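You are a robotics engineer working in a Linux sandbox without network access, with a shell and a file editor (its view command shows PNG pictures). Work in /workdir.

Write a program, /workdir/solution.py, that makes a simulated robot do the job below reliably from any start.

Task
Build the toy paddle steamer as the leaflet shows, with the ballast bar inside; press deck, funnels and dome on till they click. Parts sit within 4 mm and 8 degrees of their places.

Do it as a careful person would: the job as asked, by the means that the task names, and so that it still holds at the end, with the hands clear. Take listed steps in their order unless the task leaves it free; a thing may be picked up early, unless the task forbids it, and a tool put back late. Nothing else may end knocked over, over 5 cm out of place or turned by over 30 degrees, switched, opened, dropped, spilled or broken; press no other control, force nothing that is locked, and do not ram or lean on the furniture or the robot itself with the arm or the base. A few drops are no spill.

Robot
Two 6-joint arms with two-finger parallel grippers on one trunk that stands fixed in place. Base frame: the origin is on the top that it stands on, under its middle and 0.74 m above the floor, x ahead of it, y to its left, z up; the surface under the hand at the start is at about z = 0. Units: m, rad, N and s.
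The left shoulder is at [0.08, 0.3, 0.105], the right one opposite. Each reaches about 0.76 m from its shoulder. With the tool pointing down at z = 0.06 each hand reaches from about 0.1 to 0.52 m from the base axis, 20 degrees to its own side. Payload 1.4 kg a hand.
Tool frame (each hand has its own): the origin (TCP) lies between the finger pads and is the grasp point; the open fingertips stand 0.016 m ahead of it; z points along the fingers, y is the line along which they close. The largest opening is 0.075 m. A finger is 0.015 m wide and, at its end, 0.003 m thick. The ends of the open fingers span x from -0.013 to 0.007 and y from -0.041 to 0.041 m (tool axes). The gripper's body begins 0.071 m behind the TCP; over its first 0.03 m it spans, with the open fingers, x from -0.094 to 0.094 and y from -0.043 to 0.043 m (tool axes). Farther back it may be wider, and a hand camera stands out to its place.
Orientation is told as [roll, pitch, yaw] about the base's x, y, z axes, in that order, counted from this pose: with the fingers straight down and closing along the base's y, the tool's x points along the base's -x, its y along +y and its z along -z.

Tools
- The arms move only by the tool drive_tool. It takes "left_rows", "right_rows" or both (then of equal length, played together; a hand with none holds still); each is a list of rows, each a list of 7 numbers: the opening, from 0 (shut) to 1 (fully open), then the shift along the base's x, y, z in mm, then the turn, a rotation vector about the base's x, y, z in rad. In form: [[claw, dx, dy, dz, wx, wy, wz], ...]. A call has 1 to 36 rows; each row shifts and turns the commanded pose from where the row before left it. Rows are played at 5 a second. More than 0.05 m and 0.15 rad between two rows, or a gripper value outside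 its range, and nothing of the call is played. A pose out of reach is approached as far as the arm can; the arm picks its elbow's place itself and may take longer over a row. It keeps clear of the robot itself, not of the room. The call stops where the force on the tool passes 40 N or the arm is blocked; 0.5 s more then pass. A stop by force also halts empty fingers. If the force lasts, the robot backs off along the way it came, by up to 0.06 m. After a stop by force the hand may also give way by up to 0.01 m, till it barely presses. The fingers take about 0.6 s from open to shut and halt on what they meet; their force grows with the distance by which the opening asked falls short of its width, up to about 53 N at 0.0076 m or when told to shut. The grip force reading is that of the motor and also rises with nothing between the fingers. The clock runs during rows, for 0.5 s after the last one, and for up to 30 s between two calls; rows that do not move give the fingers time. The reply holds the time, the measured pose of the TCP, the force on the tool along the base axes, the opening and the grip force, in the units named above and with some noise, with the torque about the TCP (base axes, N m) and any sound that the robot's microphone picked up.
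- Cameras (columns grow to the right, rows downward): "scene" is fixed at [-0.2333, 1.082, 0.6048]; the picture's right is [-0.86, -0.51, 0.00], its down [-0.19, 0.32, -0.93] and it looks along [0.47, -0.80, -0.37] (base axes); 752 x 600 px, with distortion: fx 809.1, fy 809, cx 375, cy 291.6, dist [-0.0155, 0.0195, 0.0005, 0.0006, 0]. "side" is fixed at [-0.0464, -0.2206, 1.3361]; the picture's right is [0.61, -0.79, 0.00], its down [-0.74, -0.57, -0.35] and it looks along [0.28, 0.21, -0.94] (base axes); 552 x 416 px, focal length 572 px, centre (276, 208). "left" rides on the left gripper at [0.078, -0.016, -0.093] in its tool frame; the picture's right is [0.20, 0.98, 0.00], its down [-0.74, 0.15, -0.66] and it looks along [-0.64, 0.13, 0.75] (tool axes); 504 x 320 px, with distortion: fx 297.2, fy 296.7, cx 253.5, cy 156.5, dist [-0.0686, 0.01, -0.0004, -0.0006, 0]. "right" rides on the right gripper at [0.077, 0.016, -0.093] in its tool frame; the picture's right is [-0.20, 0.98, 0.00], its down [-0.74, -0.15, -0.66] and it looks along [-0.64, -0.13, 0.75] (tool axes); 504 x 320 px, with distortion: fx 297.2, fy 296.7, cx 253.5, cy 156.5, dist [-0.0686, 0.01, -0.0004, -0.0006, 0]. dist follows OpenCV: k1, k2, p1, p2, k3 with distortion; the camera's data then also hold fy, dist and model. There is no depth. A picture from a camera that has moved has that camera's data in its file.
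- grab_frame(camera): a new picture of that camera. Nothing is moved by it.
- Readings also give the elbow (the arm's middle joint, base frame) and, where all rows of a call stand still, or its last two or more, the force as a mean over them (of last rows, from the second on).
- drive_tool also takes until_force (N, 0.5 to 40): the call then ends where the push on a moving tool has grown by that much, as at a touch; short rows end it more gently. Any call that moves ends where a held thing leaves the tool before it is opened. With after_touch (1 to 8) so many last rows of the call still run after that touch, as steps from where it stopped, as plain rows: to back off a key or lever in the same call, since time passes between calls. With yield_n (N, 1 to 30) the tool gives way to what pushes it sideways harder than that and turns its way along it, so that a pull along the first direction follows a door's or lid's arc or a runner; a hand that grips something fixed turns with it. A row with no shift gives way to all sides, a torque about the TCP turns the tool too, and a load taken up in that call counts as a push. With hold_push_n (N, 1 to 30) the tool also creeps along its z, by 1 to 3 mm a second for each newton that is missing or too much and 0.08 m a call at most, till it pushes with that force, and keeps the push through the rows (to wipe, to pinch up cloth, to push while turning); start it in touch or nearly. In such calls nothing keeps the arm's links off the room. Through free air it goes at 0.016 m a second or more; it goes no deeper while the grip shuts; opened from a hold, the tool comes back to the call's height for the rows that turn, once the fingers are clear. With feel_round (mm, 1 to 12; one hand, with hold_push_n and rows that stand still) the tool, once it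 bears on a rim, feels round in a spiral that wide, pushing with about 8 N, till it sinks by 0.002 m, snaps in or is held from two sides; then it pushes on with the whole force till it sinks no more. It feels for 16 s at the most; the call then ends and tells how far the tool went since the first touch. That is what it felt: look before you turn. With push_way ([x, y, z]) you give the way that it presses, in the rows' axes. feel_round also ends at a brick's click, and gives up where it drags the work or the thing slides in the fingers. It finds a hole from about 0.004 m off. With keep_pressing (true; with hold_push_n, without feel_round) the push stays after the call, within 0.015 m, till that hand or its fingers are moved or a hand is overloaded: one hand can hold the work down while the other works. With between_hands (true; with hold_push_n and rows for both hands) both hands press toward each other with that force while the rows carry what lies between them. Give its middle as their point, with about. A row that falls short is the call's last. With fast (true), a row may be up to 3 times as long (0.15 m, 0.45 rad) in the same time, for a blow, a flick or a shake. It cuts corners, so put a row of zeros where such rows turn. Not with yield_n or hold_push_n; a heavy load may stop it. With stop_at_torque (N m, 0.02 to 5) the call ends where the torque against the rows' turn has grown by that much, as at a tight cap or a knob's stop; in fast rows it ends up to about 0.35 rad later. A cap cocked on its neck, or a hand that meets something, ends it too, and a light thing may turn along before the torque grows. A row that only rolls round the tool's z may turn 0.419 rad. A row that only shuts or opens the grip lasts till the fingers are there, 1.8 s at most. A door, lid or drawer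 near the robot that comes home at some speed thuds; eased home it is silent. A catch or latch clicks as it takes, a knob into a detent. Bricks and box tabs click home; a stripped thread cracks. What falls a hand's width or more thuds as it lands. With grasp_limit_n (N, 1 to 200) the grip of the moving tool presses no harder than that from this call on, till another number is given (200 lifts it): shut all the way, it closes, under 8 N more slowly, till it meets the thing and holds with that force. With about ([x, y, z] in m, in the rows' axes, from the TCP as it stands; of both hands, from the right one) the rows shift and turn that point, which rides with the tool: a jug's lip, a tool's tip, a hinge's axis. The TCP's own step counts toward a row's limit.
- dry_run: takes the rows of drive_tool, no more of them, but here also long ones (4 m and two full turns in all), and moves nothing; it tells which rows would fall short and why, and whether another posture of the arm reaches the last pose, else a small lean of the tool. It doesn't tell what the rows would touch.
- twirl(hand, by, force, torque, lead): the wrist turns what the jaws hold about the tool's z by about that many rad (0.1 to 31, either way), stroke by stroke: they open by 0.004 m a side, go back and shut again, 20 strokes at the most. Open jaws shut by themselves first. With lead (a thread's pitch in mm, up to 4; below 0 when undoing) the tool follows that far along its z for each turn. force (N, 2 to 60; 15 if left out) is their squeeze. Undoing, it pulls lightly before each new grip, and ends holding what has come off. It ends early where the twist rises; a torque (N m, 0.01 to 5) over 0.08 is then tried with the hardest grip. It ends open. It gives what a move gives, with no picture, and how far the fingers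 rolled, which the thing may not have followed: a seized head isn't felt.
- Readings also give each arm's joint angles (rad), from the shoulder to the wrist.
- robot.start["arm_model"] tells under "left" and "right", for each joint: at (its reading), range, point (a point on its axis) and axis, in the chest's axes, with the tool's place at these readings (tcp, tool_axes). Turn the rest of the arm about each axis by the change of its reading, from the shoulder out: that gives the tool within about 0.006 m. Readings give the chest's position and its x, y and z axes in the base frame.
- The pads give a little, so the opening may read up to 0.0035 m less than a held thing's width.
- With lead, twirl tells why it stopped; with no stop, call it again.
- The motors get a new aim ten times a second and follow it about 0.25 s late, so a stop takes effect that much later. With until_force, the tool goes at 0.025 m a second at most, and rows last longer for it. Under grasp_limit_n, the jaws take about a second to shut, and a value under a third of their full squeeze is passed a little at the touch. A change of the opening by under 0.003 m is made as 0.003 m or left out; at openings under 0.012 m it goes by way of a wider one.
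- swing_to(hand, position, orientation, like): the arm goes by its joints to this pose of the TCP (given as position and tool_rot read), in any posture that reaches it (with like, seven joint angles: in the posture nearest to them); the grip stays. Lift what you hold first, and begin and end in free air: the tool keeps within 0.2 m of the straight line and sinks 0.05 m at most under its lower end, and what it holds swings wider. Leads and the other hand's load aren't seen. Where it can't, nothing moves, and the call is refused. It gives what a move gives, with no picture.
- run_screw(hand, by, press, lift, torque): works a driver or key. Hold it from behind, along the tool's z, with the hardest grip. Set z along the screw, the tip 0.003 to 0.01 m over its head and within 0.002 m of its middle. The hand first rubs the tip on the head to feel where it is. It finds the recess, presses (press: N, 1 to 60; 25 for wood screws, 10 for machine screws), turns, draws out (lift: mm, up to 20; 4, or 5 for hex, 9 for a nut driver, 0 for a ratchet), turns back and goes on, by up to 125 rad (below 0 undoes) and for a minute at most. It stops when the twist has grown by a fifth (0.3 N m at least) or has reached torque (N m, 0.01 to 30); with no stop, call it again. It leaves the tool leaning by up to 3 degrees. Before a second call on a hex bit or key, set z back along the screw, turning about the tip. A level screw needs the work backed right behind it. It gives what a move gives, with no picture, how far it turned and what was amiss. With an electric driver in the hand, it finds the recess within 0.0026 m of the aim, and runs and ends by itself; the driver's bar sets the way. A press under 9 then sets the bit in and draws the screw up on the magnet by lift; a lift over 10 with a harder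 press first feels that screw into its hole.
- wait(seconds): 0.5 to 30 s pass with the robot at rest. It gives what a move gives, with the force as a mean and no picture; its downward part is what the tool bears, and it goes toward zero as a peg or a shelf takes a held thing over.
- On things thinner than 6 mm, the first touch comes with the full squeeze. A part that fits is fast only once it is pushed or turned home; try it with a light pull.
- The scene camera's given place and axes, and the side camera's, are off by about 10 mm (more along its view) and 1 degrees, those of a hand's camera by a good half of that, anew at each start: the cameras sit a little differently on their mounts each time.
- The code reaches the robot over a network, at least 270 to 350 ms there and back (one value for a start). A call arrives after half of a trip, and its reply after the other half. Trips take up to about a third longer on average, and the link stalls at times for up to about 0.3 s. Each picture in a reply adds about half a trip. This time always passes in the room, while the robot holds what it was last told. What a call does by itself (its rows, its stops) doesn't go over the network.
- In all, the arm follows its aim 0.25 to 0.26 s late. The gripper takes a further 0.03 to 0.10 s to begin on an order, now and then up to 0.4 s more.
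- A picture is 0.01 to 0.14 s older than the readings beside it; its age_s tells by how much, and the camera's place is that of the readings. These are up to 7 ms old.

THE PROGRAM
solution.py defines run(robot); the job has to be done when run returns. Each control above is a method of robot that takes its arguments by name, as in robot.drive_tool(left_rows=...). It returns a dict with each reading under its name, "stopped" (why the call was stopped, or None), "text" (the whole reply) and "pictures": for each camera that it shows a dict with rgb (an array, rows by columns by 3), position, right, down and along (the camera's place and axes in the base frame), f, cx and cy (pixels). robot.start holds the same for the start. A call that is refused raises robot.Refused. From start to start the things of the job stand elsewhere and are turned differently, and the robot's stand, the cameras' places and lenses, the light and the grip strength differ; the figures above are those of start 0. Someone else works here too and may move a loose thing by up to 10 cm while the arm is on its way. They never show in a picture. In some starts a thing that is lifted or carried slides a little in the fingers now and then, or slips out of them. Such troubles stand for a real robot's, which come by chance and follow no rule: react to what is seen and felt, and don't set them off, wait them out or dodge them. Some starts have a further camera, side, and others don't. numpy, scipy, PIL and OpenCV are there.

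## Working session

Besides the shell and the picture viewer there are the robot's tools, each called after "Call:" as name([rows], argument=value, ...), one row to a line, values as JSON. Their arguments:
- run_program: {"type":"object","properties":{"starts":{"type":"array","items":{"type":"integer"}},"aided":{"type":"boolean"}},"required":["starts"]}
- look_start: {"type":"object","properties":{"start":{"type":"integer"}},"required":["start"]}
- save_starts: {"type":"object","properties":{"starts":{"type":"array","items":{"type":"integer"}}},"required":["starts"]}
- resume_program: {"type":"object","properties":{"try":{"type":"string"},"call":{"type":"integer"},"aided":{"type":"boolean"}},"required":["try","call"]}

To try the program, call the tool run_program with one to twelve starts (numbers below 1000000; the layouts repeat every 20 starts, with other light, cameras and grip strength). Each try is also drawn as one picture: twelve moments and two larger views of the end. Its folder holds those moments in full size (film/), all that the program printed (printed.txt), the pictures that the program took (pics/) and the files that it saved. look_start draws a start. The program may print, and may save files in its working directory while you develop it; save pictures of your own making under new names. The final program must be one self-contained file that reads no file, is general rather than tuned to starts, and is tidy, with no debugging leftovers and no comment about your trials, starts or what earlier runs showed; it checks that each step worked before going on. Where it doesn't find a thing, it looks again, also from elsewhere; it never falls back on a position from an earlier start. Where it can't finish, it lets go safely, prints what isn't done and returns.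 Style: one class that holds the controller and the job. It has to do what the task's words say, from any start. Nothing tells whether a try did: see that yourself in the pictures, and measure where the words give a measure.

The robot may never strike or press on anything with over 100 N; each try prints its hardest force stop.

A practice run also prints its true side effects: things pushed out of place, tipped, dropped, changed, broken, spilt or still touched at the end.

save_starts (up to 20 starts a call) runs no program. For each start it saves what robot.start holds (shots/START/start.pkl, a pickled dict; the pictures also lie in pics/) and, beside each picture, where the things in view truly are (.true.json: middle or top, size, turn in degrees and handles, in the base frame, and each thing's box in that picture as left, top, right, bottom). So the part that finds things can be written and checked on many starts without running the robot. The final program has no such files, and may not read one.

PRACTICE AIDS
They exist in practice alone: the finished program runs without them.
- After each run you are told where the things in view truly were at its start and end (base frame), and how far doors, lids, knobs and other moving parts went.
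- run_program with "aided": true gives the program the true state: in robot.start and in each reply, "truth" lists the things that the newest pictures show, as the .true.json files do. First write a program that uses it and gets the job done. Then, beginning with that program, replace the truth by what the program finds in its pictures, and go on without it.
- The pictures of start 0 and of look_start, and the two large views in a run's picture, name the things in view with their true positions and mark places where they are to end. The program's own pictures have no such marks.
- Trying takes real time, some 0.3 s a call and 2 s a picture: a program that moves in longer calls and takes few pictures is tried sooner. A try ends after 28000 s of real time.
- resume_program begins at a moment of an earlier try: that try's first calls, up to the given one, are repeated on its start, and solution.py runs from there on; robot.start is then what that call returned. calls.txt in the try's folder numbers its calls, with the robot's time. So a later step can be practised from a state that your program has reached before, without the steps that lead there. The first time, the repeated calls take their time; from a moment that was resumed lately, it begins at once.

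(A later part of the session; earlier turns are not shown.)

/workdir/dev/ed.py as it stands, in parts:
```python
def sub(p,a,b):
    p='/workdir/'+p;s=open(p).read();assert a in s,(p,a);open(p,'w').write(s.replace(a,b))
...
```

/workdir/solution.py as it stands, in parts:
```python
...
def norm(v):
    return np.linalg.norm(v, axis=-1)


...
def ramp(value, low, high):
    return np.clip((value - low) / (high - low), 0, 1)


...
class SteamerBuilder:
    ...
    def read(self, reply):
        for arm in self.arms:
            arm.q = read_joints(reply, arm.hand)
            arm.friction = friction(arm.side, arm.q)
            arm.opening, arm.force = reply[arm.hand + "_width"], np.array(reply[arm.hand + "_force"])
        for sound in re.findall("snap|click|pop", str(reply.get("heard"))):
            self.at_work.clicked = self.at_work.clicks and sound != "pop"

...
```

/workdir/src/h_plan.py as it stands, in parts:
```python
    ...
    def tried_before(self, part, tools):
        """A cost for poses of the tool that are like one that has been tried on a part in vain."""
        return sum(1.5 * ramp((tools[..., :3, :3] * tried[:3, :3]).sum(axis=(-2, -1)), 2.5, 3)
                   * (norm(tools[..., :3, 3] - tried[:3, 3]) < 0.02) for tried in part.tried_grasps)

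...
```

```bash
cd /workdir; grep -n "tried_before\|tried_grasps" src/*.py; cat dev/mk.sh
```

```text
src/c_kit.py:47:                  members=[name], grasps=None, tried_grasps=[], clicked=False, presses=0, tries=0)
src/h_plan.py:49:    def tried_before(self, part, tools):
src/h_plan.py:52:                   * (norm(tools[..., :3, 3] - tried[:3, 3]) < 0.02) for tried in part.tried_grasps)
src/h_plan.py:59:        return costs + part.grasps.costs / 2 + self.tried_before(part, tools)
src/h_plan.py:113:                taking[side] += self.tried_before([pose @ tool], pose @ tools) / 2
src/i_job.py:44:        part.tried_grasps.append(tool)
src/i_job.py:76:                 + self.tried_before(part, tools))
src/i_job.py:243:                          for arm in self.arms]) + self.tried_before(part, placed)
src/i_job.py:247:        part.tried_grasps.append(self.pose_of(part) @ tool)
src/i_job.py:297:        part.tried_grasps.append(self.tool_for(arm, seat))
#!/bin/sh
cd /workdir; cat src/[a-y]_*.py > dev/core.py
if [ "$1" = final ]; then cp dev/core.py solution.py; elif [ -n "$1" ]; then cat dev/core.py $1 > solution.py; fi
```

```bash
cd /workdir; cat src/h_plan.py
```

```text
    # -----------------------------------------------------------------------------------------
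    # Choosing the hand, the grasp and, if need be, a stop on the way
    # -----------------------------------------------------------------------------------------

    def strain(self, arm, q):
        """A cost for postures near the end of a joint's range or of the arm's reach."""
        room, offset = joint_room(q), abs(self.state[arm.slot][0])
        cost, able = np.interp(room, [0.03, 0.08, 0.15, 0.25], [3, 1, 0.3, 0], left=np.inf), room >= 0.03
        cost[able] += (5 * ramp(q[able, 2], 0.75, 0.45)
                       + 6 * ramp(offset * fading(arm.side, q[able], offset), 0.003, 0.012))
        return cost

    def awkwardness(self, arm, tools, widths, rise, surroundings, seating=None):
        """A cost for poses of the tool that it also has to rise from; infinite where it can't.

        `seating` is the part that is put on or pressed home at these poses, if any.
        """
        cost, downward = np.full(tools.shape[:-2], np.inf), tools[..., 2, 2] < -0.15
        cost[downward] = np.maximum(*[self.strain(arm, self.readings_for(arm, lifted(tools[downward], height)))
                                      for height in (0, rise)])
        able, sight = np.isfinite(cost), tools[..., 2, :3] @ arm.camera.local[:3, 2]
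        cost += 1.5 * (1 + tools[..., 2, 2]) + 2 * ramp(sight, -0.7, 0.1)
        if seating:
            cost += 8 * ramp(sight - seating.sight, 0, 0.3)
        if seating and seating.clicks:
            q = self.readings_for(arm, tools[able])
            cost[able] += 2 * ramp(joint_room(q + push_lead(arm.side, q, 25)), 0, -0.2)
        for width in np.unique(widths):
            some = able & (widths == width)
            opening = min(width + JAW_PLAY, FULL_OPENING)
            centres, radii = hand_balls(opening)
            placed = apply(tools[some], centres)
            floor = (self.height_of(placed) - radii).min(axis=-1)
            fine = np.where(floor > 0, 3 * ramp(floor, 0.002, 0), np.inf)
            if surroundings:
                room = np.sign(floor)
                for drawn_back in (0, 0.03):
                    free = room > -0.003
                    balls = placed[free] - drawn_back * tools[some][free, None, :3, 2]
                    near = surroundings.query(balls, eps=0.05, distance_upper_bound=0.08)[0]
                    room[free] = np.minimum(room[free], (near - radii).min(axis=-1))
                fine += np.interp(room / MM, [-3, 0, 3, 8], [30, 4, 1, 0], left=np.inf)
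                free = np.isfinite(fine)
                own = self.own_room(arm, lifted(tools[some][free, None], [0, rise, 0.05]), opening).min(axis=1)
                fine[free] += np.interp(own / MM, [0, 5, 15], [2.5, 0.8, 0], left=np.inf)
            cost[some] += fine
        return cost

    def tried_before(self, part, tools):
        """A cost for poses of the tool that are like one that has been tried on a part in vain."""
        return sum(1.5 * ramp((tools[..., :3, :3] * tried[:3, :3]).sum(axis=(-2, -1)), 2.5, 3)
                   * (norm(tools[..., :3, 3] - tried[:3, 3]) < 0.02) for tried in part.tried_grasps)

    def grasp_costs(self, part, pose, rise, surroundings=None, seating=None):
        """The cost of holding a part at a pose, for each arm, twin and grasp."""
        tools = (pose @ part.twins)[:, None] @ part.grasps.tools
        costs = [self.awkwardness(arm, tools, part.grasps.widths, rise, surroundings, seating)
                 for arm in self.arms]
        return costs + part.grasps.costs / 2 + self.tried_before(part, tools)

    def stops_for(self, part, surroundings):
        """Poses in which a part can be put down, at the freest spots of the board."""
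        spots = apply(self.pose_of(self.board),
                      np.mgrid[-0.14:0.15:0.01, -0.35:0.36:0.01, BOARD_TOP:1].reshape(3, -1).T)
        room = np.minimum(surroundings.query(spots + [0, 0, 0.015])[0], self.on_board(spots) + 0.03)
        upright = (self.pose_of(part) @ part.twins)[:, 2, 2].max() > 0.7
        lying = np.vstack([headings(part, rest, 12) @ resting(part.shape, rest)
                           for rest in (part.rests if upright else (*part.rests, *part.tips_from))])
        points, stops = thinned(part.shape.points, 0.008), []
        for _ in range(5):
            spot = spots[room.argmax()]
            room[norm(spots - spot) < 0.1] = -1
            placed = apply(shift(spot) @ lying, points)
            free = surroundings.query(placed, distance_upper_bound=0.02)[0].min(axis=1) > 0.01
            stops += list(shift(spot) @ lying[free])
        return stops

    def costs_ahead(self, costs):
        """From the costs of the grasps at the seat and at each stop, those of going on to the seat."""
        ahead = costs[:1]
        for _ in range(3):
            onward = STOP_COST + (costs[1:] + ahead.min(axis=0)).min(axis=(1, 2), keepdims=True)
            ahead = np.vstack([costs[:1], costs[1:] + onward])
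        return ahead

    def plan(self, part, askew=False):
        """The arm and grasp with which to take a part, and its next stop; None for its seat."""
        part.grasps = grasps_of(part, askew)
        pose, tools = self.pose_of(part), part.twins[:, None] @ part.grasps.tools
        surroundings = self.surroundings(part)
        taking = self.grasp_costs(part, pose, 0.02, surroundings)
        seating = self.grasp_costs(part, self.seat_of(part), part.mouths[0] + HOVER, surroundings, part)
        costs = np.where(part.grasps.seats, seating.min(axis=1), np.inf)[None]
        stops, checked, refusals = [None], {0}, 0
        while refusals < MOST_REFUSALS:
            if len(stops) == 1 and (taking.min(axis=1) + costs).min() > STOP_COST:
                stops += self.stops_for(part, surroundings)
                costs = np.array([*costs] + [self.grasp_costs(part, at, 0.02).min(axis=1) for at in stops[1:]])
            total = taking.min(axis=1) + self.costs_ahead(costs)
            if np.isinf(total.min()):
                break
            stop, side, grasp = np.unravel_index(total.argmin(), total.shape)
            twin = taking[side, :, grasp].argmin()
            arm, tool, width = self.arms[side], tools[twin, grasp], part.grasps.widths[grasp]
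            way = [pose @ backed_off(part, tool), pose @ tool, lifted(pose @ tool, 0.025)]
            if stop not in checked:
                checked.add(stop)
                costs[stop] = self.grasp_costs(part, stops[stop], 0.02, surroundings).min(axis=1)
            elif self.reaches(arm, way, min(width + JAW_PLAY, FULL_OPENING)):
                return Record(arm=arm, tool=tool, width=width, stop=stops[stop], cost=total.min())
            else:
                refusals += 1
                taking[side] += self.tried_before([pose @ tool], pose @ tools) / 2
                taking[side, twin, grasp] = np.inf
        if askew:
            raise RuntimeError(f"no hand can get at the {part.name}")
        return self.plan(part, askew=True)
```

```bash
cd /workdir; cat src/i_job.py; cat dev/ed.py
```

```text
    # -----------------------------------------------------------------------------------------
    # Handling a part
    # -----------------------------------------------------------------------------------------

    def widest_opening(self, arm, part, tools, least, most, margin):
        """How wide the fingers can stand open at these poses and keep that far off all but the part."""
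        surroundings = self.surroundings(part)
        for opening in np.minimum(np.linspace(most, least, 5).round(3), FULL_OPENING):
            centres, radii = hand_balls(opening)
            placed = apply(tools, centres)
            room = np.minimum(surroundings.query(placed)[0] - margin, self.height_of(placed))
            if (room > radii).all() and self.own_room(arm, tools, opening).min() > 2 * margin:
                break
        return opening

    def approach(self, arm, part, tool, opening):
        """Brings the open fingers to a pose on a part, with a look from above and one from close by."""
        clear = backed_off(part, tool)
        above = lifted(self.pose_of(part) @ clear, [0, 0.02, 0.04])
        wide = self.widest_opening(arm, part, above, opening, FULL_OPENING, 0.008)
        self.travel(arm, self.posture_for(arm, above[0]), wide)
        self.look(arm)
        if not part.seen:
            raise RuntimeError(f"the {part.name} is not where it was")
        arm.claw = opening / FULL_OPENING
        self.glide(arm, self.pose_of(part) @ clear)
        arm.way_out = self.pose_of(arm)
        self.glide(arm, self.pose_of(part) @ tool @ shift([0, 0, -0.003]), stride=0.003)
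        self.look(arm)
        if part.seen is False:
            raise RuntimeError(f"the {part.name} is not between the fingers")
        tips = PAD + np.outer([-0.5, 0.5], [0, opening, 0])
        self.line_up(arm, self.posture_for(arm, self.pose_of(part) @ tool), tips, 0.001)

    def withdraw(self, arm):
        """Takes the open fingers back along their own length."""
        way_out, arm.way_out = arm.way_out, None
        if way_out is not None:
            self.glide(arm, way_out, stride=0.004)

    def pick_up(self, part, plan):
        """Grips a part, checks the grip by its width, and lifts it."""
        arm, tool = plan.arm, self.pose_of(part) @ plan.tool
        part.tried_grasps.append(tool)
        way_in = tool @ shift(np.outer([0, 0.015, 0.03], DOWN))
        opening = self.widest_opening(arm, part, way_in, plan.width + JAW_PLAY, plan.width + 2.6 * JAW_PLAY, 0.004)
        self.approach(arm, part, plan.tool, opening)
        self.set_opening(arm, 0)
        if not -0.004 < arm.opening - plan.width < 0.002:
            self.set_opening(arm, max(arm.opening, plan.width) + JAW_PLAY)
            raise RuntimeError(f"the fingers did not close on the {part.name}")
        missed = vector_of(inverse(plan.tool) @ self.relative(part, arm))
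        arm.hold = inverse(plan.tool @ motion(missed * [1, 0, 1, 0, 1, 0]))
        arm.load, arm.way_out, arm.taken_from = part, None, self.pose_of(part)
        arm.chances = 2 if plan.stop is None else 1
        self.note_stand(part)
        self.put(part, arm, self.pose_of(arm) @ arm.hold, IN_HAND, tool)
        self.glide(arm, lifted(self.pose_of(arm), max(part.mouths[0] + HOVER, 0.025)), stride=0.003)

    def note_stand(self, part):
        """The holder that a part is taken from stays behind as an obstacle."""
        if part.in_stand:
            pose = self.pose_of(part) @ inverse(part.rests[0])
            place = shift([*pose[:2, 3], BOARD_TOP]) @ turn(Z, np.arctan2(-pose[0, 1], pose[1, 1]))
            self.fixtures.append((part.stand, inverse(self.pose_of(self.board)) @ place))
            part.in_stand, part.shape = False, part.bare

    def handiest(self, arm, carrier, places):
        """Of places for the load on a carrier or the board, the one that suits the arm best, if any does."""
        part = arm.load
        places = (places[:, None] @ part.twins).reshape(-1, 4, 4)
        tools = self.pose_of(carrier) @ places @ inverse(arm.hold)
        widths = np.full(len(tools), round(arm.opening, 3))
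        low, high = (0, part.mouths[0]) if carrier else (0.002, 0.002)
        costs = (self.awkwardness(arm, lifted(tools, low), widths, high, self.surroundings(part), carrier and part)
                 + self.tried_before(part, tools))
        return places[costs.argmin()] if np.isfinite(costs.min()) else None

    def carry(self, arm, carrier, places):
        """Takes the load to well above the handiest of some places, and gives that place."""
        part, place = arm.load, self.handiest(arm, carrier, places)
        if place is None:
            raise RuntimeError(f"the {part.name} cannot be put down the way it is held")
        heights = (part.mouths[0] if carrier else 0.002) + np.arange(0.016, 0.07, 0.004)
        above = lifted(self.pose_of(carrier) @ place @ inverse(arm.hold), heights)
        room = np.minimum(self.clearance(arm, above, self.surroundings(part)), 0.008)
        self.travel(arm, self.posture_for(arm, above[room.argmax()]))
        arm.carried_as = arm.hold
        return place

    def tool_for(self, arm, place):
        """Where the tool has to be for its load to be at a place on its carrier."""
        return self.pose_of(arm.load.carrier) @ place @ self.relative(arm.load, arm)

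    def watch(self, arm):
        """Looks at the load and the boat; gives how much more of the boat's outline is found than missed."""
        part = arm.load
        self.look(arm)
        if part.seen is False or gap(part, arm.hold, arm.carried_as) > max(0.006, 0.15 * part.shape.radius):
            raise RuntimeError(f"the {part.name} has shifted in the fingers")
        return sum(thing.fit.length * (1 if thing.seen else -1)
                   for thing in self.things if self.aboard(thing) and thing.seen is not None)

    def sight_boat(self, arm):
        """Makes sure of where the boat is; a load that hides it is held out to either side."""
        if self.watch(arm) > WELL_SEEN:
            return
        back, tool, found = arm.q, self.pose_of(arm), 0
        for side in (0.06, -0.06):
            self.travel(arm, self.posture_for(arm, lifted(tool, HOVER) @ shift([0, side, 0])))
            found += self.watch(arm)
        if found < WELL_SEEN:
            raise RuntimeError("the boat is not where it was")
        self.travel(arm, back)

    def hover(self, arm, place):
        """Lines the load up by sight just above a place on its carrier.

        Only the shoulder is left to move for the last millimetres, which keeps the aim.
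        """
        tolerance = np.array([0.1 * MM + 0.35 * arm.load.play] * 2 + [HOVER / 2])
        self.sight_boat(arm)
        aside = (self.tool_for(arm, place) - self.pose_of(arm))[:3, 3] * [1, 1, 0]
        if norm(aside) > 0.004:
            self.glide(arm, shift(aside) @ self.pose_of(arm))
        for leniency in (1.2, 1.3, 1.5, 1.8, 2.2):
            goal = dipped(arm.side, self.posture_for(arm, self.tool_for(arm, place)), -HOVER)
            points = apply(self.relative(arm, arm.load), foot_of(arm.load, place))
            if norm(misses(arm.side, arm.q, goal, points, tolerance)).max() < leniency:
                return
            self.line_up(arm, goal, points, tolerance)
            self.watch(arm)

    def foot_error(self, part, place):
        """How far the middle of a part's foot is beside a place, and its highest corner above it."""
        errors = apply(self.relative(part.carrier, part) - place, foot_of(part, place))
        return np.r_[errors[:, :2].mean(axis=0), errors[:, 2].max()]

    def bottom_out(self, arm, seat, depth):
        """Slides the load down a fit of that depth till it rests; tells whether it is seen in its seat."""
        part, level = arm.load, self.tool_for(arm, seat)[2, 3]
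        left = self.pose_of(arm)[2, 3] - level
        if left > 0.008:
            self.glide(arm, lifted(self.pose_of(arm), 0.003 - left), stride=0.0025)
        self.sink(arm, level)
        self.unsettle(self.hull, TOUCHED)
        self.look(arm)
        return self.foot_error(part, seat)[2] < max(0.005, 0.4 * depth)

    def enter(self, arm, seat, height):
        """Taps the load on a mouth above its seat, here and there, till it goes in.

        Each tap that fails rules out the spots where it began and ended.  It also shows by how much
        the camera misjudges the height, and so the distance along its line of sight.
        """
        part, mouth = arm.load, lifted(seat, height)
        spots = part.play * np.mgrid[-5:5.1:0.25, -5:5.1:0.25, 0:1].reshape(3, -1).T
        open_yet, aim, biases = np.ones(len(spots)), np.zeros(3), [np.zeros(3)] * 2
        for _ in range(MOST_TAPS):
            self.hover(arm, shift(aim) @ mouth)
            above, hold = arm.q, arm.hold
            entered = self.sink(arm, self.tool_for(arm, mouth)[2, 3] - min(0.45 * height, 0.004))
            self.unsettle(self.hull, TOUCHED)
            self.look(arm)
            pushed_up = apply(self.pose_of(arm) @ (arm.hold - hold), foot_of(part, seat))[:, 2].mean()
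            if entered and pushed_up < 0.002:
                if height > part.mouths[-1] or self.bottom_out(arm, seat, height):
                    return
            error = self.foot_error(part, mouth)
            sight = unit(mouth[:3, 3] - self.relative(part.carrier, arm.camera)[:3, 3])
            if abs(error[2]) < 0.004:
                biases.append(sight / min(sight[2], -0.4) * np.clip(error[2], -0.003, 0.003) * [1, 1, 0])
            for spot in (aim, error):
                open_yet *= 1 - 0.7 * np.exp(-(norm((spots - spot)[:, :2]) / part.play)**2)
            off = (spots - np.mean(biases, axis=0)) @ (np.eye(3) - 0.6 * np.outer(sight, sight))
            aim = spots[np.argmax(open_yet / (1 + (norm(off[:, :2]) / MM)**2)**2)]
            self.line_up(arm, above, PAD[None], 0.002)
        raise RuntimeError(f"the {part.name} does not go into its place")

    def ways_in(self, arm, seat):
        """For each corner of a pocket, the handiest first: the two ways to it and the load's slanted pose."""
        part, mouth = arm.load, lifted(seat, arm.load.mouths[0])
        middle, options = apply(mouth, foot_of(part, mouth)).mean(axis=0), []
        for signs in np.array(list(product((1, -1), repeat=2))):
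            along, across = signs * part.slant
            place = (shift(middle - [*0.004 * signs, 0]) @ turn(Y, along) @ turn(X, -across)
                     @ shift(-middle) @ mouth)
            room = joint_room(self.readings_for(arm, self.tool_for(arm, place)))
            options.append((room, (self.pose_of(part.carrier)[:3, :2] * signs).T, place))
        return [option[1:] for option in sorted(options, key=lambda option: -option[0])]

    def edge_in(self, arm, seat):
        """Dips a corner of the load into a pocket, walks it against two walls and lowers the rest."""
        part = arm.load
        for (along, across), place in self.ways_in(arm, seat):
            self.sight_boat(arm)
            self.glide(arm, self.tool_for(arm, lifted(place, HOVER)), stride=0.003)
            self.watch(arm)
            tool = self.tool_for(arm, place)
            self.glide(arm, tool, stride=0.003)
            for way in (along, across):
                self.shuffle(arm, tool, way)
                tool[:3, 3] = self.pose_of(arm)[:3, 3] + 0.002 * way
            felt = shift(self.foot_error(part, seat) * [1, 1, 0]) @ seat
            self.glide(arm, self.tool_for(arm, felt), stride=0.004, bias=0.002 * (along + across))
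            if self.bottom_out(arm, seat, part.mouths[0]):
                return
            self.glide(arm, lifted(self.pose_of(arm), 2 * HOVER), stride=0.003)
        raise RuntimeError(f"the {part.name} does not go into its place")

    def set_down(self, arm, pose):
        """Lowers the load onto the board, at a pose that it has been carried to, and lets go."""
        self.look(arm)
        self.glide(arm, lifted(pose @ self.relative(arm.load, arm), 0.005), stride=0.004)
        self.sink(arm)
        self.let_go(arm)

    def press(self, arm, part):
        """Pushes straight down, harder and harder, till the part clicks or the fingers slide."""
        slack, height = self.slack(arm), self.pose_of(arm)[2, 3]
        for push in range(15, 51, 5):
            self.drive(arm, [slack + push_lead(arm.side, arm.q, push)], pace=0.15, grasp_limit_n=200)
            if part.clicked or norm(arm.force) > 33 or self.pose_of(arm)[2, 3] < height - 0.008:
                break
        self.drive(arm, [self.slack(arm)], pace=0.3)

    def let_go(self, arm):
        part, pose = arm.load, self.pose_of(arm.load)
        self.drive(arm, [self.slack(arm)], pace=0.1)
        arm.load, arm.way_out = None, pose @ backed_off(part, self.relative(part, arm))
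        self.put(part, None, pose, LYING_ANYHOW)
        self.set_opening(arm, arm.opening + JAW_PLAY)
        self.withdraw(arm)

    def press_home(self, part):
        """Presses a part that lies in its place down with the fingertips."""
        heading, tilt = np.mgrid[0:2 * HALF:HALF / 12, -0.8:0.81:0.1].reshape(2, -1)
        tools = turn(Z, heading) @ turn(Y, tilt) @ FINGERS_DOWN
        touch = np.where(tools[:, 2, :1] < 0.1, [5.9, 0, 13.7], [-6.8, 0, 12.4]) * MM
        tools = lifted(shift(part.pressed_at * [1, 0, 1]) @ tools @ shift(-touch), 0.004)
        placed, widths = self.pose_of(part) @ tools, np.full(len(tools), 2 * part.pressed_at[1])
        costs = np.array([self.awkwardness(arm, placed, widths, HOVER, self.surroundings(), part)
                          for arm in self.arms]) + self.tried_before(part, placed)
        if np.isinf(costs.min()):
            raise RuntimeError(f"no hand can press on the {part.name}")
        arm, tool = self.arms[costs.min(axis=1).argmin()], tools[costs.min(axis=0).argmin()]
        part.tried_grasps.append(self.pose_of(part) @ tool)
        self.approach(arm, part, tool, widths[0])
        self.sink(arm)
        part.presses += 1
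        self.press(arm, part)
        self.withdraw(arm)
        self.inspect(part, arm)

    # -----------------------------------------------------------------------------------------
    # The job
    # -----------------------------------------------------------------------------------------

    def seat_of(self, part):
        return self.pose_of(part.carrier) @ part.seat

    def off_seat(self, part):
        """How far a part is from its place: a shift in its carrier's axes, and an angle."""
        pose = self.relative(part.carrier, part)
        turns = inverse(part.seat @ part.twins) @ pose
        angles = norm(vector_of(turns)[:, 3:])
        angle = np.arccos(min(turns[:, 2, 2].max(), 1)) if is_round(part) else angles.min()
        return point_of(pose - part.seat, part.shape.centre), angle

    def in_place(self, part):
        """The distance of shining steel is hard to judge, but it only lies low and level in its pocket."""
        offset, angle = self.off_seat(part)
        top, due = [apply(pose, part.shape.corners)[:, 2].max()
                    for pose in (self.relative(part.carrier, part), part.seat)]
        farthest, steepest = (0.007, 0.07) if is_steel(part) else (0.0035, 0.12)
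        return norm(offset[:2]) < farthest and abs(top - due) < 0.004 and angle < steepest

    def inspect(self, part, arm):
        """Looks at a part that was put on, from two sides; it counts as loose unless it sits in its place."""
        self.put(part, part.carrier, self.seat_of(part), RELEASED)
        self.unsettle(self.hull, TOUCHED)
        views = [self.look(arm)]
        sightings = int(bool(part.seen))
        while sightings < 2 and len(views) < 5:
            self.view_from_side(part, [arm], views)
            sightings += bool(part.seen)
            if part.seen is False and not part.clicked:
                self.put(part, part.carrier, self.seat_of(part), LYING_ANYHOW)
                sightings = int(bool(self.track(views[-1], part)))
        if not part.clicked and (sightings < 2 or not self.in_place(part)):
            self.put(part, None, self.pose_of(part), LYING_ANYHOW)

    def put_on(self, arm):
        """Takes the load to its seat, presses it if it has to click, lets go and looks at it."""
        part = arm.load
        seat = self.carry(arm, part.carrier, part.seat[None])
        part.tried_grasps.append(self.tool_for(arm, seat))
        if part.slant:
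            self.edge_in(arm, seat)
        else:
            for height in part.mouths:
                self.enter(arm, seat, height)
        if part.clicks:
            self.press(arm, part)
        self.let_go(arm)
        self.inspect(part, arm)

    def mount(self, part):
        """Brings a part from wherever it is to its seat, or to a stop on the way there."""
        if part.parent is None:
            self.locate(part)
            plan = self.plan(part)
            self.pick_up(part, plan)
            if plan.stop is not None:
                self.set_down(plan.arm, self.carry(plan.arm, None, plan.stop[None]))
        for arm in self.arms:
            if arm.load is part:
                self.put_on(arm)
        if self.aboard(part) and not self.done(part):
            self.press_home(part)
        if self.done(part):
            self.settle(part)

    def done(self, part):
        """A part that stays silent under three of the hardest presses can be pressed no further."""
        return self.aboard(part) and (part.clicked or not part.clicks or part.presses >= 3)

    def undone(self):
        return [part for part in self.parts if not self.done(part)]

    def check_boat(self):
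        """Looks the boat over from several sides, and has a close look at what seems out of place."""
        aboard = [part for part in self.parts if self.aboard(part)]
        held_down = [name for part in aboard for name in (part.carrier.name, part.covers)]
        views, doubts = [], np.zeros(len(aboard))
        for _ in range(4):
            self.view_boat(views)
            if self.hull.seen:
                doubts += [{None: 0, True: -1, False: 2}[part.seen] for part in aboard]
        for part, doubt in zip(aboard, doubts):
            if doubt > 0 and not part.clicked and part.name not in held_down:
                self.inspect(part, self.viewpoint(part, self.free_arms(), [])[0])

    def put_aside(self, arm):
        """Puts the load down at a free spot: squarely if the hand can manage that, else as it hangs."""
        stops = np.array(self.stops_for(arm.load, self.surroundings(arm.load)) or [arm.taken_from])
        if self.handiest(arm, None, stops) is None:
            tools = (shift(stops[::4, None, :3, 3]) @ ROUND[::3] @ FINGERS_DOWN).reshape(-1, 4, 4)
            lowest = apply(tools @ arm.hold, arm.load.shape.corners)[..., 2].min(axis=1)
            lowest = np.minimum(lowest, point_of(tools, TIP)[:, 2] - 0.002)
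            stops = lifted(tools @ arm.hold, BOARD_TOP - lowest)
        self.set_down(arm, self.carry(arm, None, stops))

    def clear_off(self):
        """Parks the arms, and notices a load that has fallen out of the fingers."""
        for arm in self.arms:
            if arm.load:
                self.set_opening(arm, 0)
            if arm.load and arm.opening < 0.003:
                part, pose, arm.load = arm.load, self.pose_of(arm.load), None
                fall = self.height_of(apply(pose, part.shape.corners)).min()
                self.put(part, None, lifted(pose, -fall), LYING_ANYHOW)
            self.withdraw(arm)
            self.travel(arm, PARKED)

    def recover(self):
        """After a mishap, finds out anew how things stand; a grip that has failed twice is given up."""
        self.clear_off()
        if self.at_work.parent is None:
            self.locate(self.at_work)       # first of all, as it may hide parts of the boat
        self.check_boat()
        if self.at_work.tries % 3 == 0:
            self.find_parts(self.survey())
        for arm in self.arms:
            arm.chances -= 1
            if arm.load and (arm.chances < 1 or arm.load is not self.undone()[0]):
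                self.put_aside(arm)

    def work(self):
        """Puts the parts on in the leaflet's order, till all are on or one has failed too often."""
        mishap = False
        while self.undone() and self.undone()[0].tries < MOST_TRIES:
            try:
                self.undone()[0].tries += 1
                if mishap:
                    self.recover()
                self.at_work, mishap = self.undone()[0], False
                self.mount(self.at_work)
                if not self.undone():
                    self.check_boat()
            except self.troubles as trouble:
                print(f"Mishap: {trouble}")
                mishap = True

    def build(self):
        try:
            self.get_bearings()
            self.fence_off()
            self.work()
        except self.troubles as trouble:
            print(f"Giving up: {trouble}")
        for arm in self.arms:
            with suppress(*self.troubles):
                self.clear_off()
                if arm.load:
                    self.put_aside(arm)
                    self.clear_off()
        left = [part.name for part in self.parts if not self.aboard(part) or part.clicks != part.clicked]
        print("Not on, or not heard to click: " + ", ".join(left) if left else "The steamer is built.")


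def run(robot):
    SteamerBuilder(robot).build()
def sub(p,a,b):
    p='/workdir/'+p;s=open(p).read();assert a in s,(p,a);open(p,'w').write(s.replace(a,b))
def fn(p,name,new):
    """replace a whole def"""
    import re
    p='/workdir/'+p;s=open(p).read();m=re.search(r'^( *)def %s\(.*?(?=^\n+(?: {0,%%d}\S|\Z)|\Z)'%name%len(re.search(r'^( *)def %s\('%name,s,re.M)[1]),s,re.M|re.S)
    open(p,'w').write(s[:m.start()]+(new.strip('\n')+'\n'+s[m.end():] if new else s[m.end():].lstrip('\n')))
```

```bash
cd /workdir/dev; export OMP_NUM_THREADS=1; python - <<'E'
from ed import *
sub('src/h_plan.py','''    def tried_before(self, part, tools):
        """A cost for poses of the tool that are like one that has been tried on a part in vain."""
        return sum(1.5 * ramp((tools[..., :3, :3] * tried[:3, :3]).sum(axis=(-2, -1)), 2.5, 3)
                   * (norm(tools[..., :3, 3] - tried[:3, 3]) < 0.02) for tried in part.tried_grasps)''',
'''    def tried_before(self, in_vain, tools):
        """A cost for poses of the tool that are like one of those that have been tried in vain."""
        return sum(1.5 * ramp((tools[..., :3, :3] * tried[:3, :3]).sum(axis=(-2, -1)), 2.5, 3)
                   * (norm(tools[..., :3, 3] - tried[:3, 3]) < 0.02) for tried in in_vain)''')
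sub('src/h_plan.py','self.tried_before(part, tools)','self.tried_before(part.tried_grasps, tools)')
sub('src/i_job.py','self.tried_before(part, tools)','self.tried_before(part.tried_grasps, tools)')
sub('src/i_job.py','self.tried_before(part, placed)','self.tried_before(part.tried_grasps, placed)')
E
grep -n "tried_before" ../src/*.py; sh mk.sh dev/tail.py; cat tail.py; python -c "import ast;ast.parse(open('/workdir/solution.py').read())"; rm -rf src_030; cp -r ../src src_030; df -h /workdir | tail -1; free -m
```

```text
../src/h_plan.py:49:    def tried_before(self, in_vain, tools):
../src/h_plan.py:59:        return costs + part.grasps.costs / 2 + self.tried_before(part.tried_grasps, tools)
../src/h_plan.py:113:                taking[side] += self.tried_before([pose @ tool], pose @ tools) / 2
../src/i_job.py:76:                 + self.tried_before(part.tried_grasps, tools))
../src/i_job.py:243:                          for arm in self.arms]) + self.tried_before(part.tried_grasps, placed)


def run(robot):
    import sys
    sys.path.insert(0, '/workdir/dev')
    import rec
    b, go = rec.instrument(globals(), robot)
    go(lambda b: b.build())
/dev/vda        252G   18G   64G  22% /
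               total        used        free      shared  buff/cache   available
Mem:            3984         418        3147          13         706        3566
Swap:              0           0           0
```

```bash
cd /workdir/dev; export OMP_NUM_THREADS=1; diff -r src_029 ../src; cat pl.py
```

```text
diff -r src_029/a_geo.py ../src/a_geo.py
169a170,175
> def fading(side, q, offset):
>     """The share of an arm's offset along x that is lost where the joints have to turn far for it."""
>     turns = norm(backward(side, shift([-MM, 0, 0]) @ forward(side, q)) - q) * abs(offset) / MM
>     return 1 - 0.22 / np.maximum(turns, 0.22)
> 
> 
294c300
<     balls += [(-78, side * (opening / 2 / MM + 14), -62, 14) for side in (1, -1)]
---
>     balls += [(-81, side * (opening / 2 / MM + 14), -62, 15) for side in (1, -1)]
diff -r src_029/c_kit.py ../src/c_kit.py
25c25
<          stand=None, bare=None):
---
>          sight=0.35, stand=None, bare=None):
37a38
>     sight: the highest slope (its sine) at which the camera should look while the part is put on
44c45
<                   covers=covers, stand=stand, in_stand=bool(stand), bare=bare or shape,
---
>                   covers=covers, sight=sight, stand=stand, in_stand=bool(stand), bare=bare or shape,
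46c47
<                   members=[name], grasps=None, failed_grasps=[], clicked=False, presses=0, tries=0)
---
>                   members=[name], grasps=None, tried_grasps=[], clicked=False, presses=0, tries=0)
125c126
<         carrier="deck", seat=(74.2, 0, 11), mouths=[12.5])
---
>         carrier="deck", seat=(74.2, 0, 11), mouths=[12.5], sight=-0.4)
diff -r src_029/e_filter.py ../src/e_filter.py
156c156
<         looked for as far off as `moved` allows.
---
>         looked for as far off as `moved` allows; the less of it shows, the better it has to fit there.
168c168
<             if other and merit(other) > max(merit(fit) + 0.1, IN_SIGHT):
---
>             if other and merit(other) > max(merit(fit) + 0.1 + 180 * thing.shape.radius / other.length, IN_SIGHT):
192c192,194
<         sway = backward(arm.side, shift(0.12 * self.state[arm.slot][:3]) @ forward(arm.side, arm.q)) - arm.q
---
>         offset = self.state[arm.slot][:3]
>         unsure = (0.12 + fading(arm.side, arm.q, offset[0])) * offset * -np.sign(offset[0])
>         sway = backward(arm.side, shift(unsure) @ forward(arm.side, arm.q)) - arm.q
diff -r src_029/h_plan.py ../src/h_plan.py
5,13c5,25
<     def awkwardness(self, arm, tools, widths, rise, surroundings, pressing=False):
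<         """A cost for poses of the tool that it also has to rise from; infinite where it can't."""
<         cost = np.full(tools.shape[:-2], np.inf)
<         able = tools[..., 2, 2] < -0.15
<         q = np.array([self.readings_for(arm, lifted(tools[able], height)) for height in (0, rise)])
<         room, stretched = joint_room(q).min(axis=0), ramp(q[..., 2].min(axis=0), 0.7, 0.45)
<         able[able] = room > 0.03
<         cost[able] = (1.5 * ramp(room, 0.25, 0.03)**2 + 5 * stretched)[room > 0.03]
<         if pressing:
---
>     def strain(self, arm, q):
>         """A cost for postures near the end of a joint's range or of the arm's reach."""
>         room, offset = joint_room(q), abs(self.state[arm.slot][0])
>         cost, able = np.interp(room, [0.03, 0.08, 0.15, 0.25], [3, 1, 0.3, 0], left=np.inf), room >= 0.03
>         cost[able] += (5 * ramp(q[able, 2], 0.75, 0.45)
>                        + 6 * ramp(offset * fading(arm.side, q[able], offset), 0.003, 0.012))
>         return cost
> 
>     def awkwardness(self, arm, tools, widths, rise, surroundings, seating=None):
>         """A cost for poses of the tool that it also has to rise from; infinite where it can't.
> 
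>         `seating` is the part that is put on or pressed home at these poses, if any.
>         """
>         cost, downward = np.full(tools.shape[:-2], np.inf), tools[..., 2, 2] < -0.15
>         cost[downward] = np.maximum(*[self.strain(arm, self.readings_for(arm, lifted(tools[downward], height)))
>                                       for height in (0, rise)])
>         able, sight = np.isfinite(cost), tools[..., 2, :3] @ arm.camera.local[:3, 2]
>         cost += 1.5 * (1 + tools[..., 2, 2]) + 2 * ramp(sight, -0.7, 0.1)
>         if seating:
>             cost += 8 * ramp(sight - seating.sight, 0, 0.3)
>         if seating and seating.clicks:
16,17d27
<         sight = tools[..., 2, :3] @ arm.camera.local[:3, 2]
<         cost += 1.5 * (1 + tools[..., 2, 2]) + 2 * ramp(sight, -0.7, 0.1)
39,42c49,52
<     def tried_before(self, failures, tools):
<         """A cost for poses of the tool that are like one that has failed."""
<         return sum(1.5 * ramp((tools[..., :3, :3] * failed[:3, :3]).sum(axis=(-2, -1)), 2.5, 3)
<                    * (norm(tools[..., :3, 3] - failed[:3, 3]) < 0.02) for failed in failures)
---
>     def tried_before(self, in_vain, tools):
>         """A cost for poses of the tool that are like one of those that have been tried in vain."""
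>         return sum(1.5 * ramp((tools[..., :3, :3] * tried[:3, :3]).sum(axis=(-2, -1)), 2.5, 3)
>                    * (norm(tools[..., :3, 3] - tried[:3, 3]) < 0.02) for tried in in_vain)
44c54
<     def grasp_costs(self, part, pose, rise, surroundings=None, pressing=False):
---
>     def grasp_costs(self, part, pose, rise, surroundings=None, seating=None):
47c57
<         costs = [self.awkwardness(arm, tools, part.grasps.widths, rise, surroundings, pressing)
---
>         costs = [self.awkwardness(arm, tools, part.grasps.widths, rise, surroundings, seating)
49c59
<         return costs + part.grasps.costs / 2 + self.tried_before(part.failed_grasps, tools)
---
>         return costs + part.grasps.costs / 2 + self.tried_before(part.tried_grasps, tools)
82c92
<         seating = self.grasp_costs(part, self.seat_of(part), part.mouths[0] + HOVER, surroundings, part.clicks)
---
>         seating = self.grasp_costs(part, self.seat_of(part), part.mouths[0] + HOVER, surroundings, part)
diff -r src_029/i_job.py ../src/i_job.py
44c44
<         part.failed_grasps.append(tool)     # it has failed if the part is planned for here again
---
>         part.tried_grasps.append(tool)
75,76c75,76
<         costs = self.awkwardness(arm, lifted(tools, low), widths, high, self.surroundings(part),
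<                                  carrier and part.clicks)
---
>         costs = (self.awkwardness(arm, lifted(tools, low), widths, high, self.surroundings(part), carrier and part)
>                  + self.tried_before(part.tried_grasps, tools))
148c148
<         return self.foot_error(part, seat)[2] < max(0.003 + 0.002 * part.clicks, 0.4 * depth)
---
>         return self.foot_error(part, seat)[2] < max(0.005, 0.4 * depth)
221a222
>             self.drive(arm, [slack + push_lead(arm.side, arm.q, push)], pace=0.15, grasp_limit_n=200)
224d224
<             self.drive(arm, [slack + push_lead(arm.side, arm.q, push)], pace=0.15, grasp_limit_n=200)
242,243c242,243
<         costs = np.array([self.awkwardness(arm, placed, widths, HOVER, self.surroundings(), True)
<                           for arm in self.arms]) + self.tried_before(part.failed_grasps, placed)
---
>         costs = np.array([self.awkwardness(arm, placed, widths, HOVER, self.surroundings(), part)
>                           for arm in self.arms]) + self.tried_before(part.tried_grasps, placed)
247c247
<         part.failed_grasps.append(self.pose_of(part) @ tool)
---
>         part.tried_grasps.append(self.pose_of(part) @ tool)
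296a297
>         part.tried_grasps.append(self.tool_for(arm, seat))
"""plan from snapshots with a fake dry_run: pl.py run ..."""
from lk import *
np.set_printoptions(precision=2,suppress=True,linewidth=170)
import re
for run in sys.argv[1:]:
    seen=set();tot=0
    for m in re.finditer(r'plan ([a-z ]+) #(\d+)(?:x(\d+))? (\w+ cost ([\d.]+) w\d+ tilt \d+) stop (.)',open(f'../runs/{run}/log.txt').read()):
        name,n=m[1],int(m[2])-int(m[3] or 1)
        if name in seen:continue
        seen.add(name);b=state(run,'plan_%d'%n);p=b.by[name.split()[0]];t=time.time()
        asked=[0];b.make_room_for=lambda arm:asked.append(1);b.robot.dry_run=lambda **k:dict(text='')
        try:r=b.plan(p);T=b.pose_of(p)@r.tool;new='%s cost %.2f w%.0f tilt %.0f'%(r.arm.hand,r.cost,r.width*1000,np.degrees(np.arccos(-T[2,2])))
        except RuntimeError as e:print(run,name,e,sum(asked),'%.1fs'%(time.time()-t));continue
        tot+=time.time()-t
        if abs(r.cost-float(m[5]))>.3 or sum(asked)>1:print(run[-2:],name,m[4],m[6]=='(','->',new,r.stop is not None,'own %.0f'%(b.own_room(r.arm,T,.05)*1000),'asked',sum(asked),'%.1fs'%(time.time()-t))
    print('  total %.0f'%tot)
```

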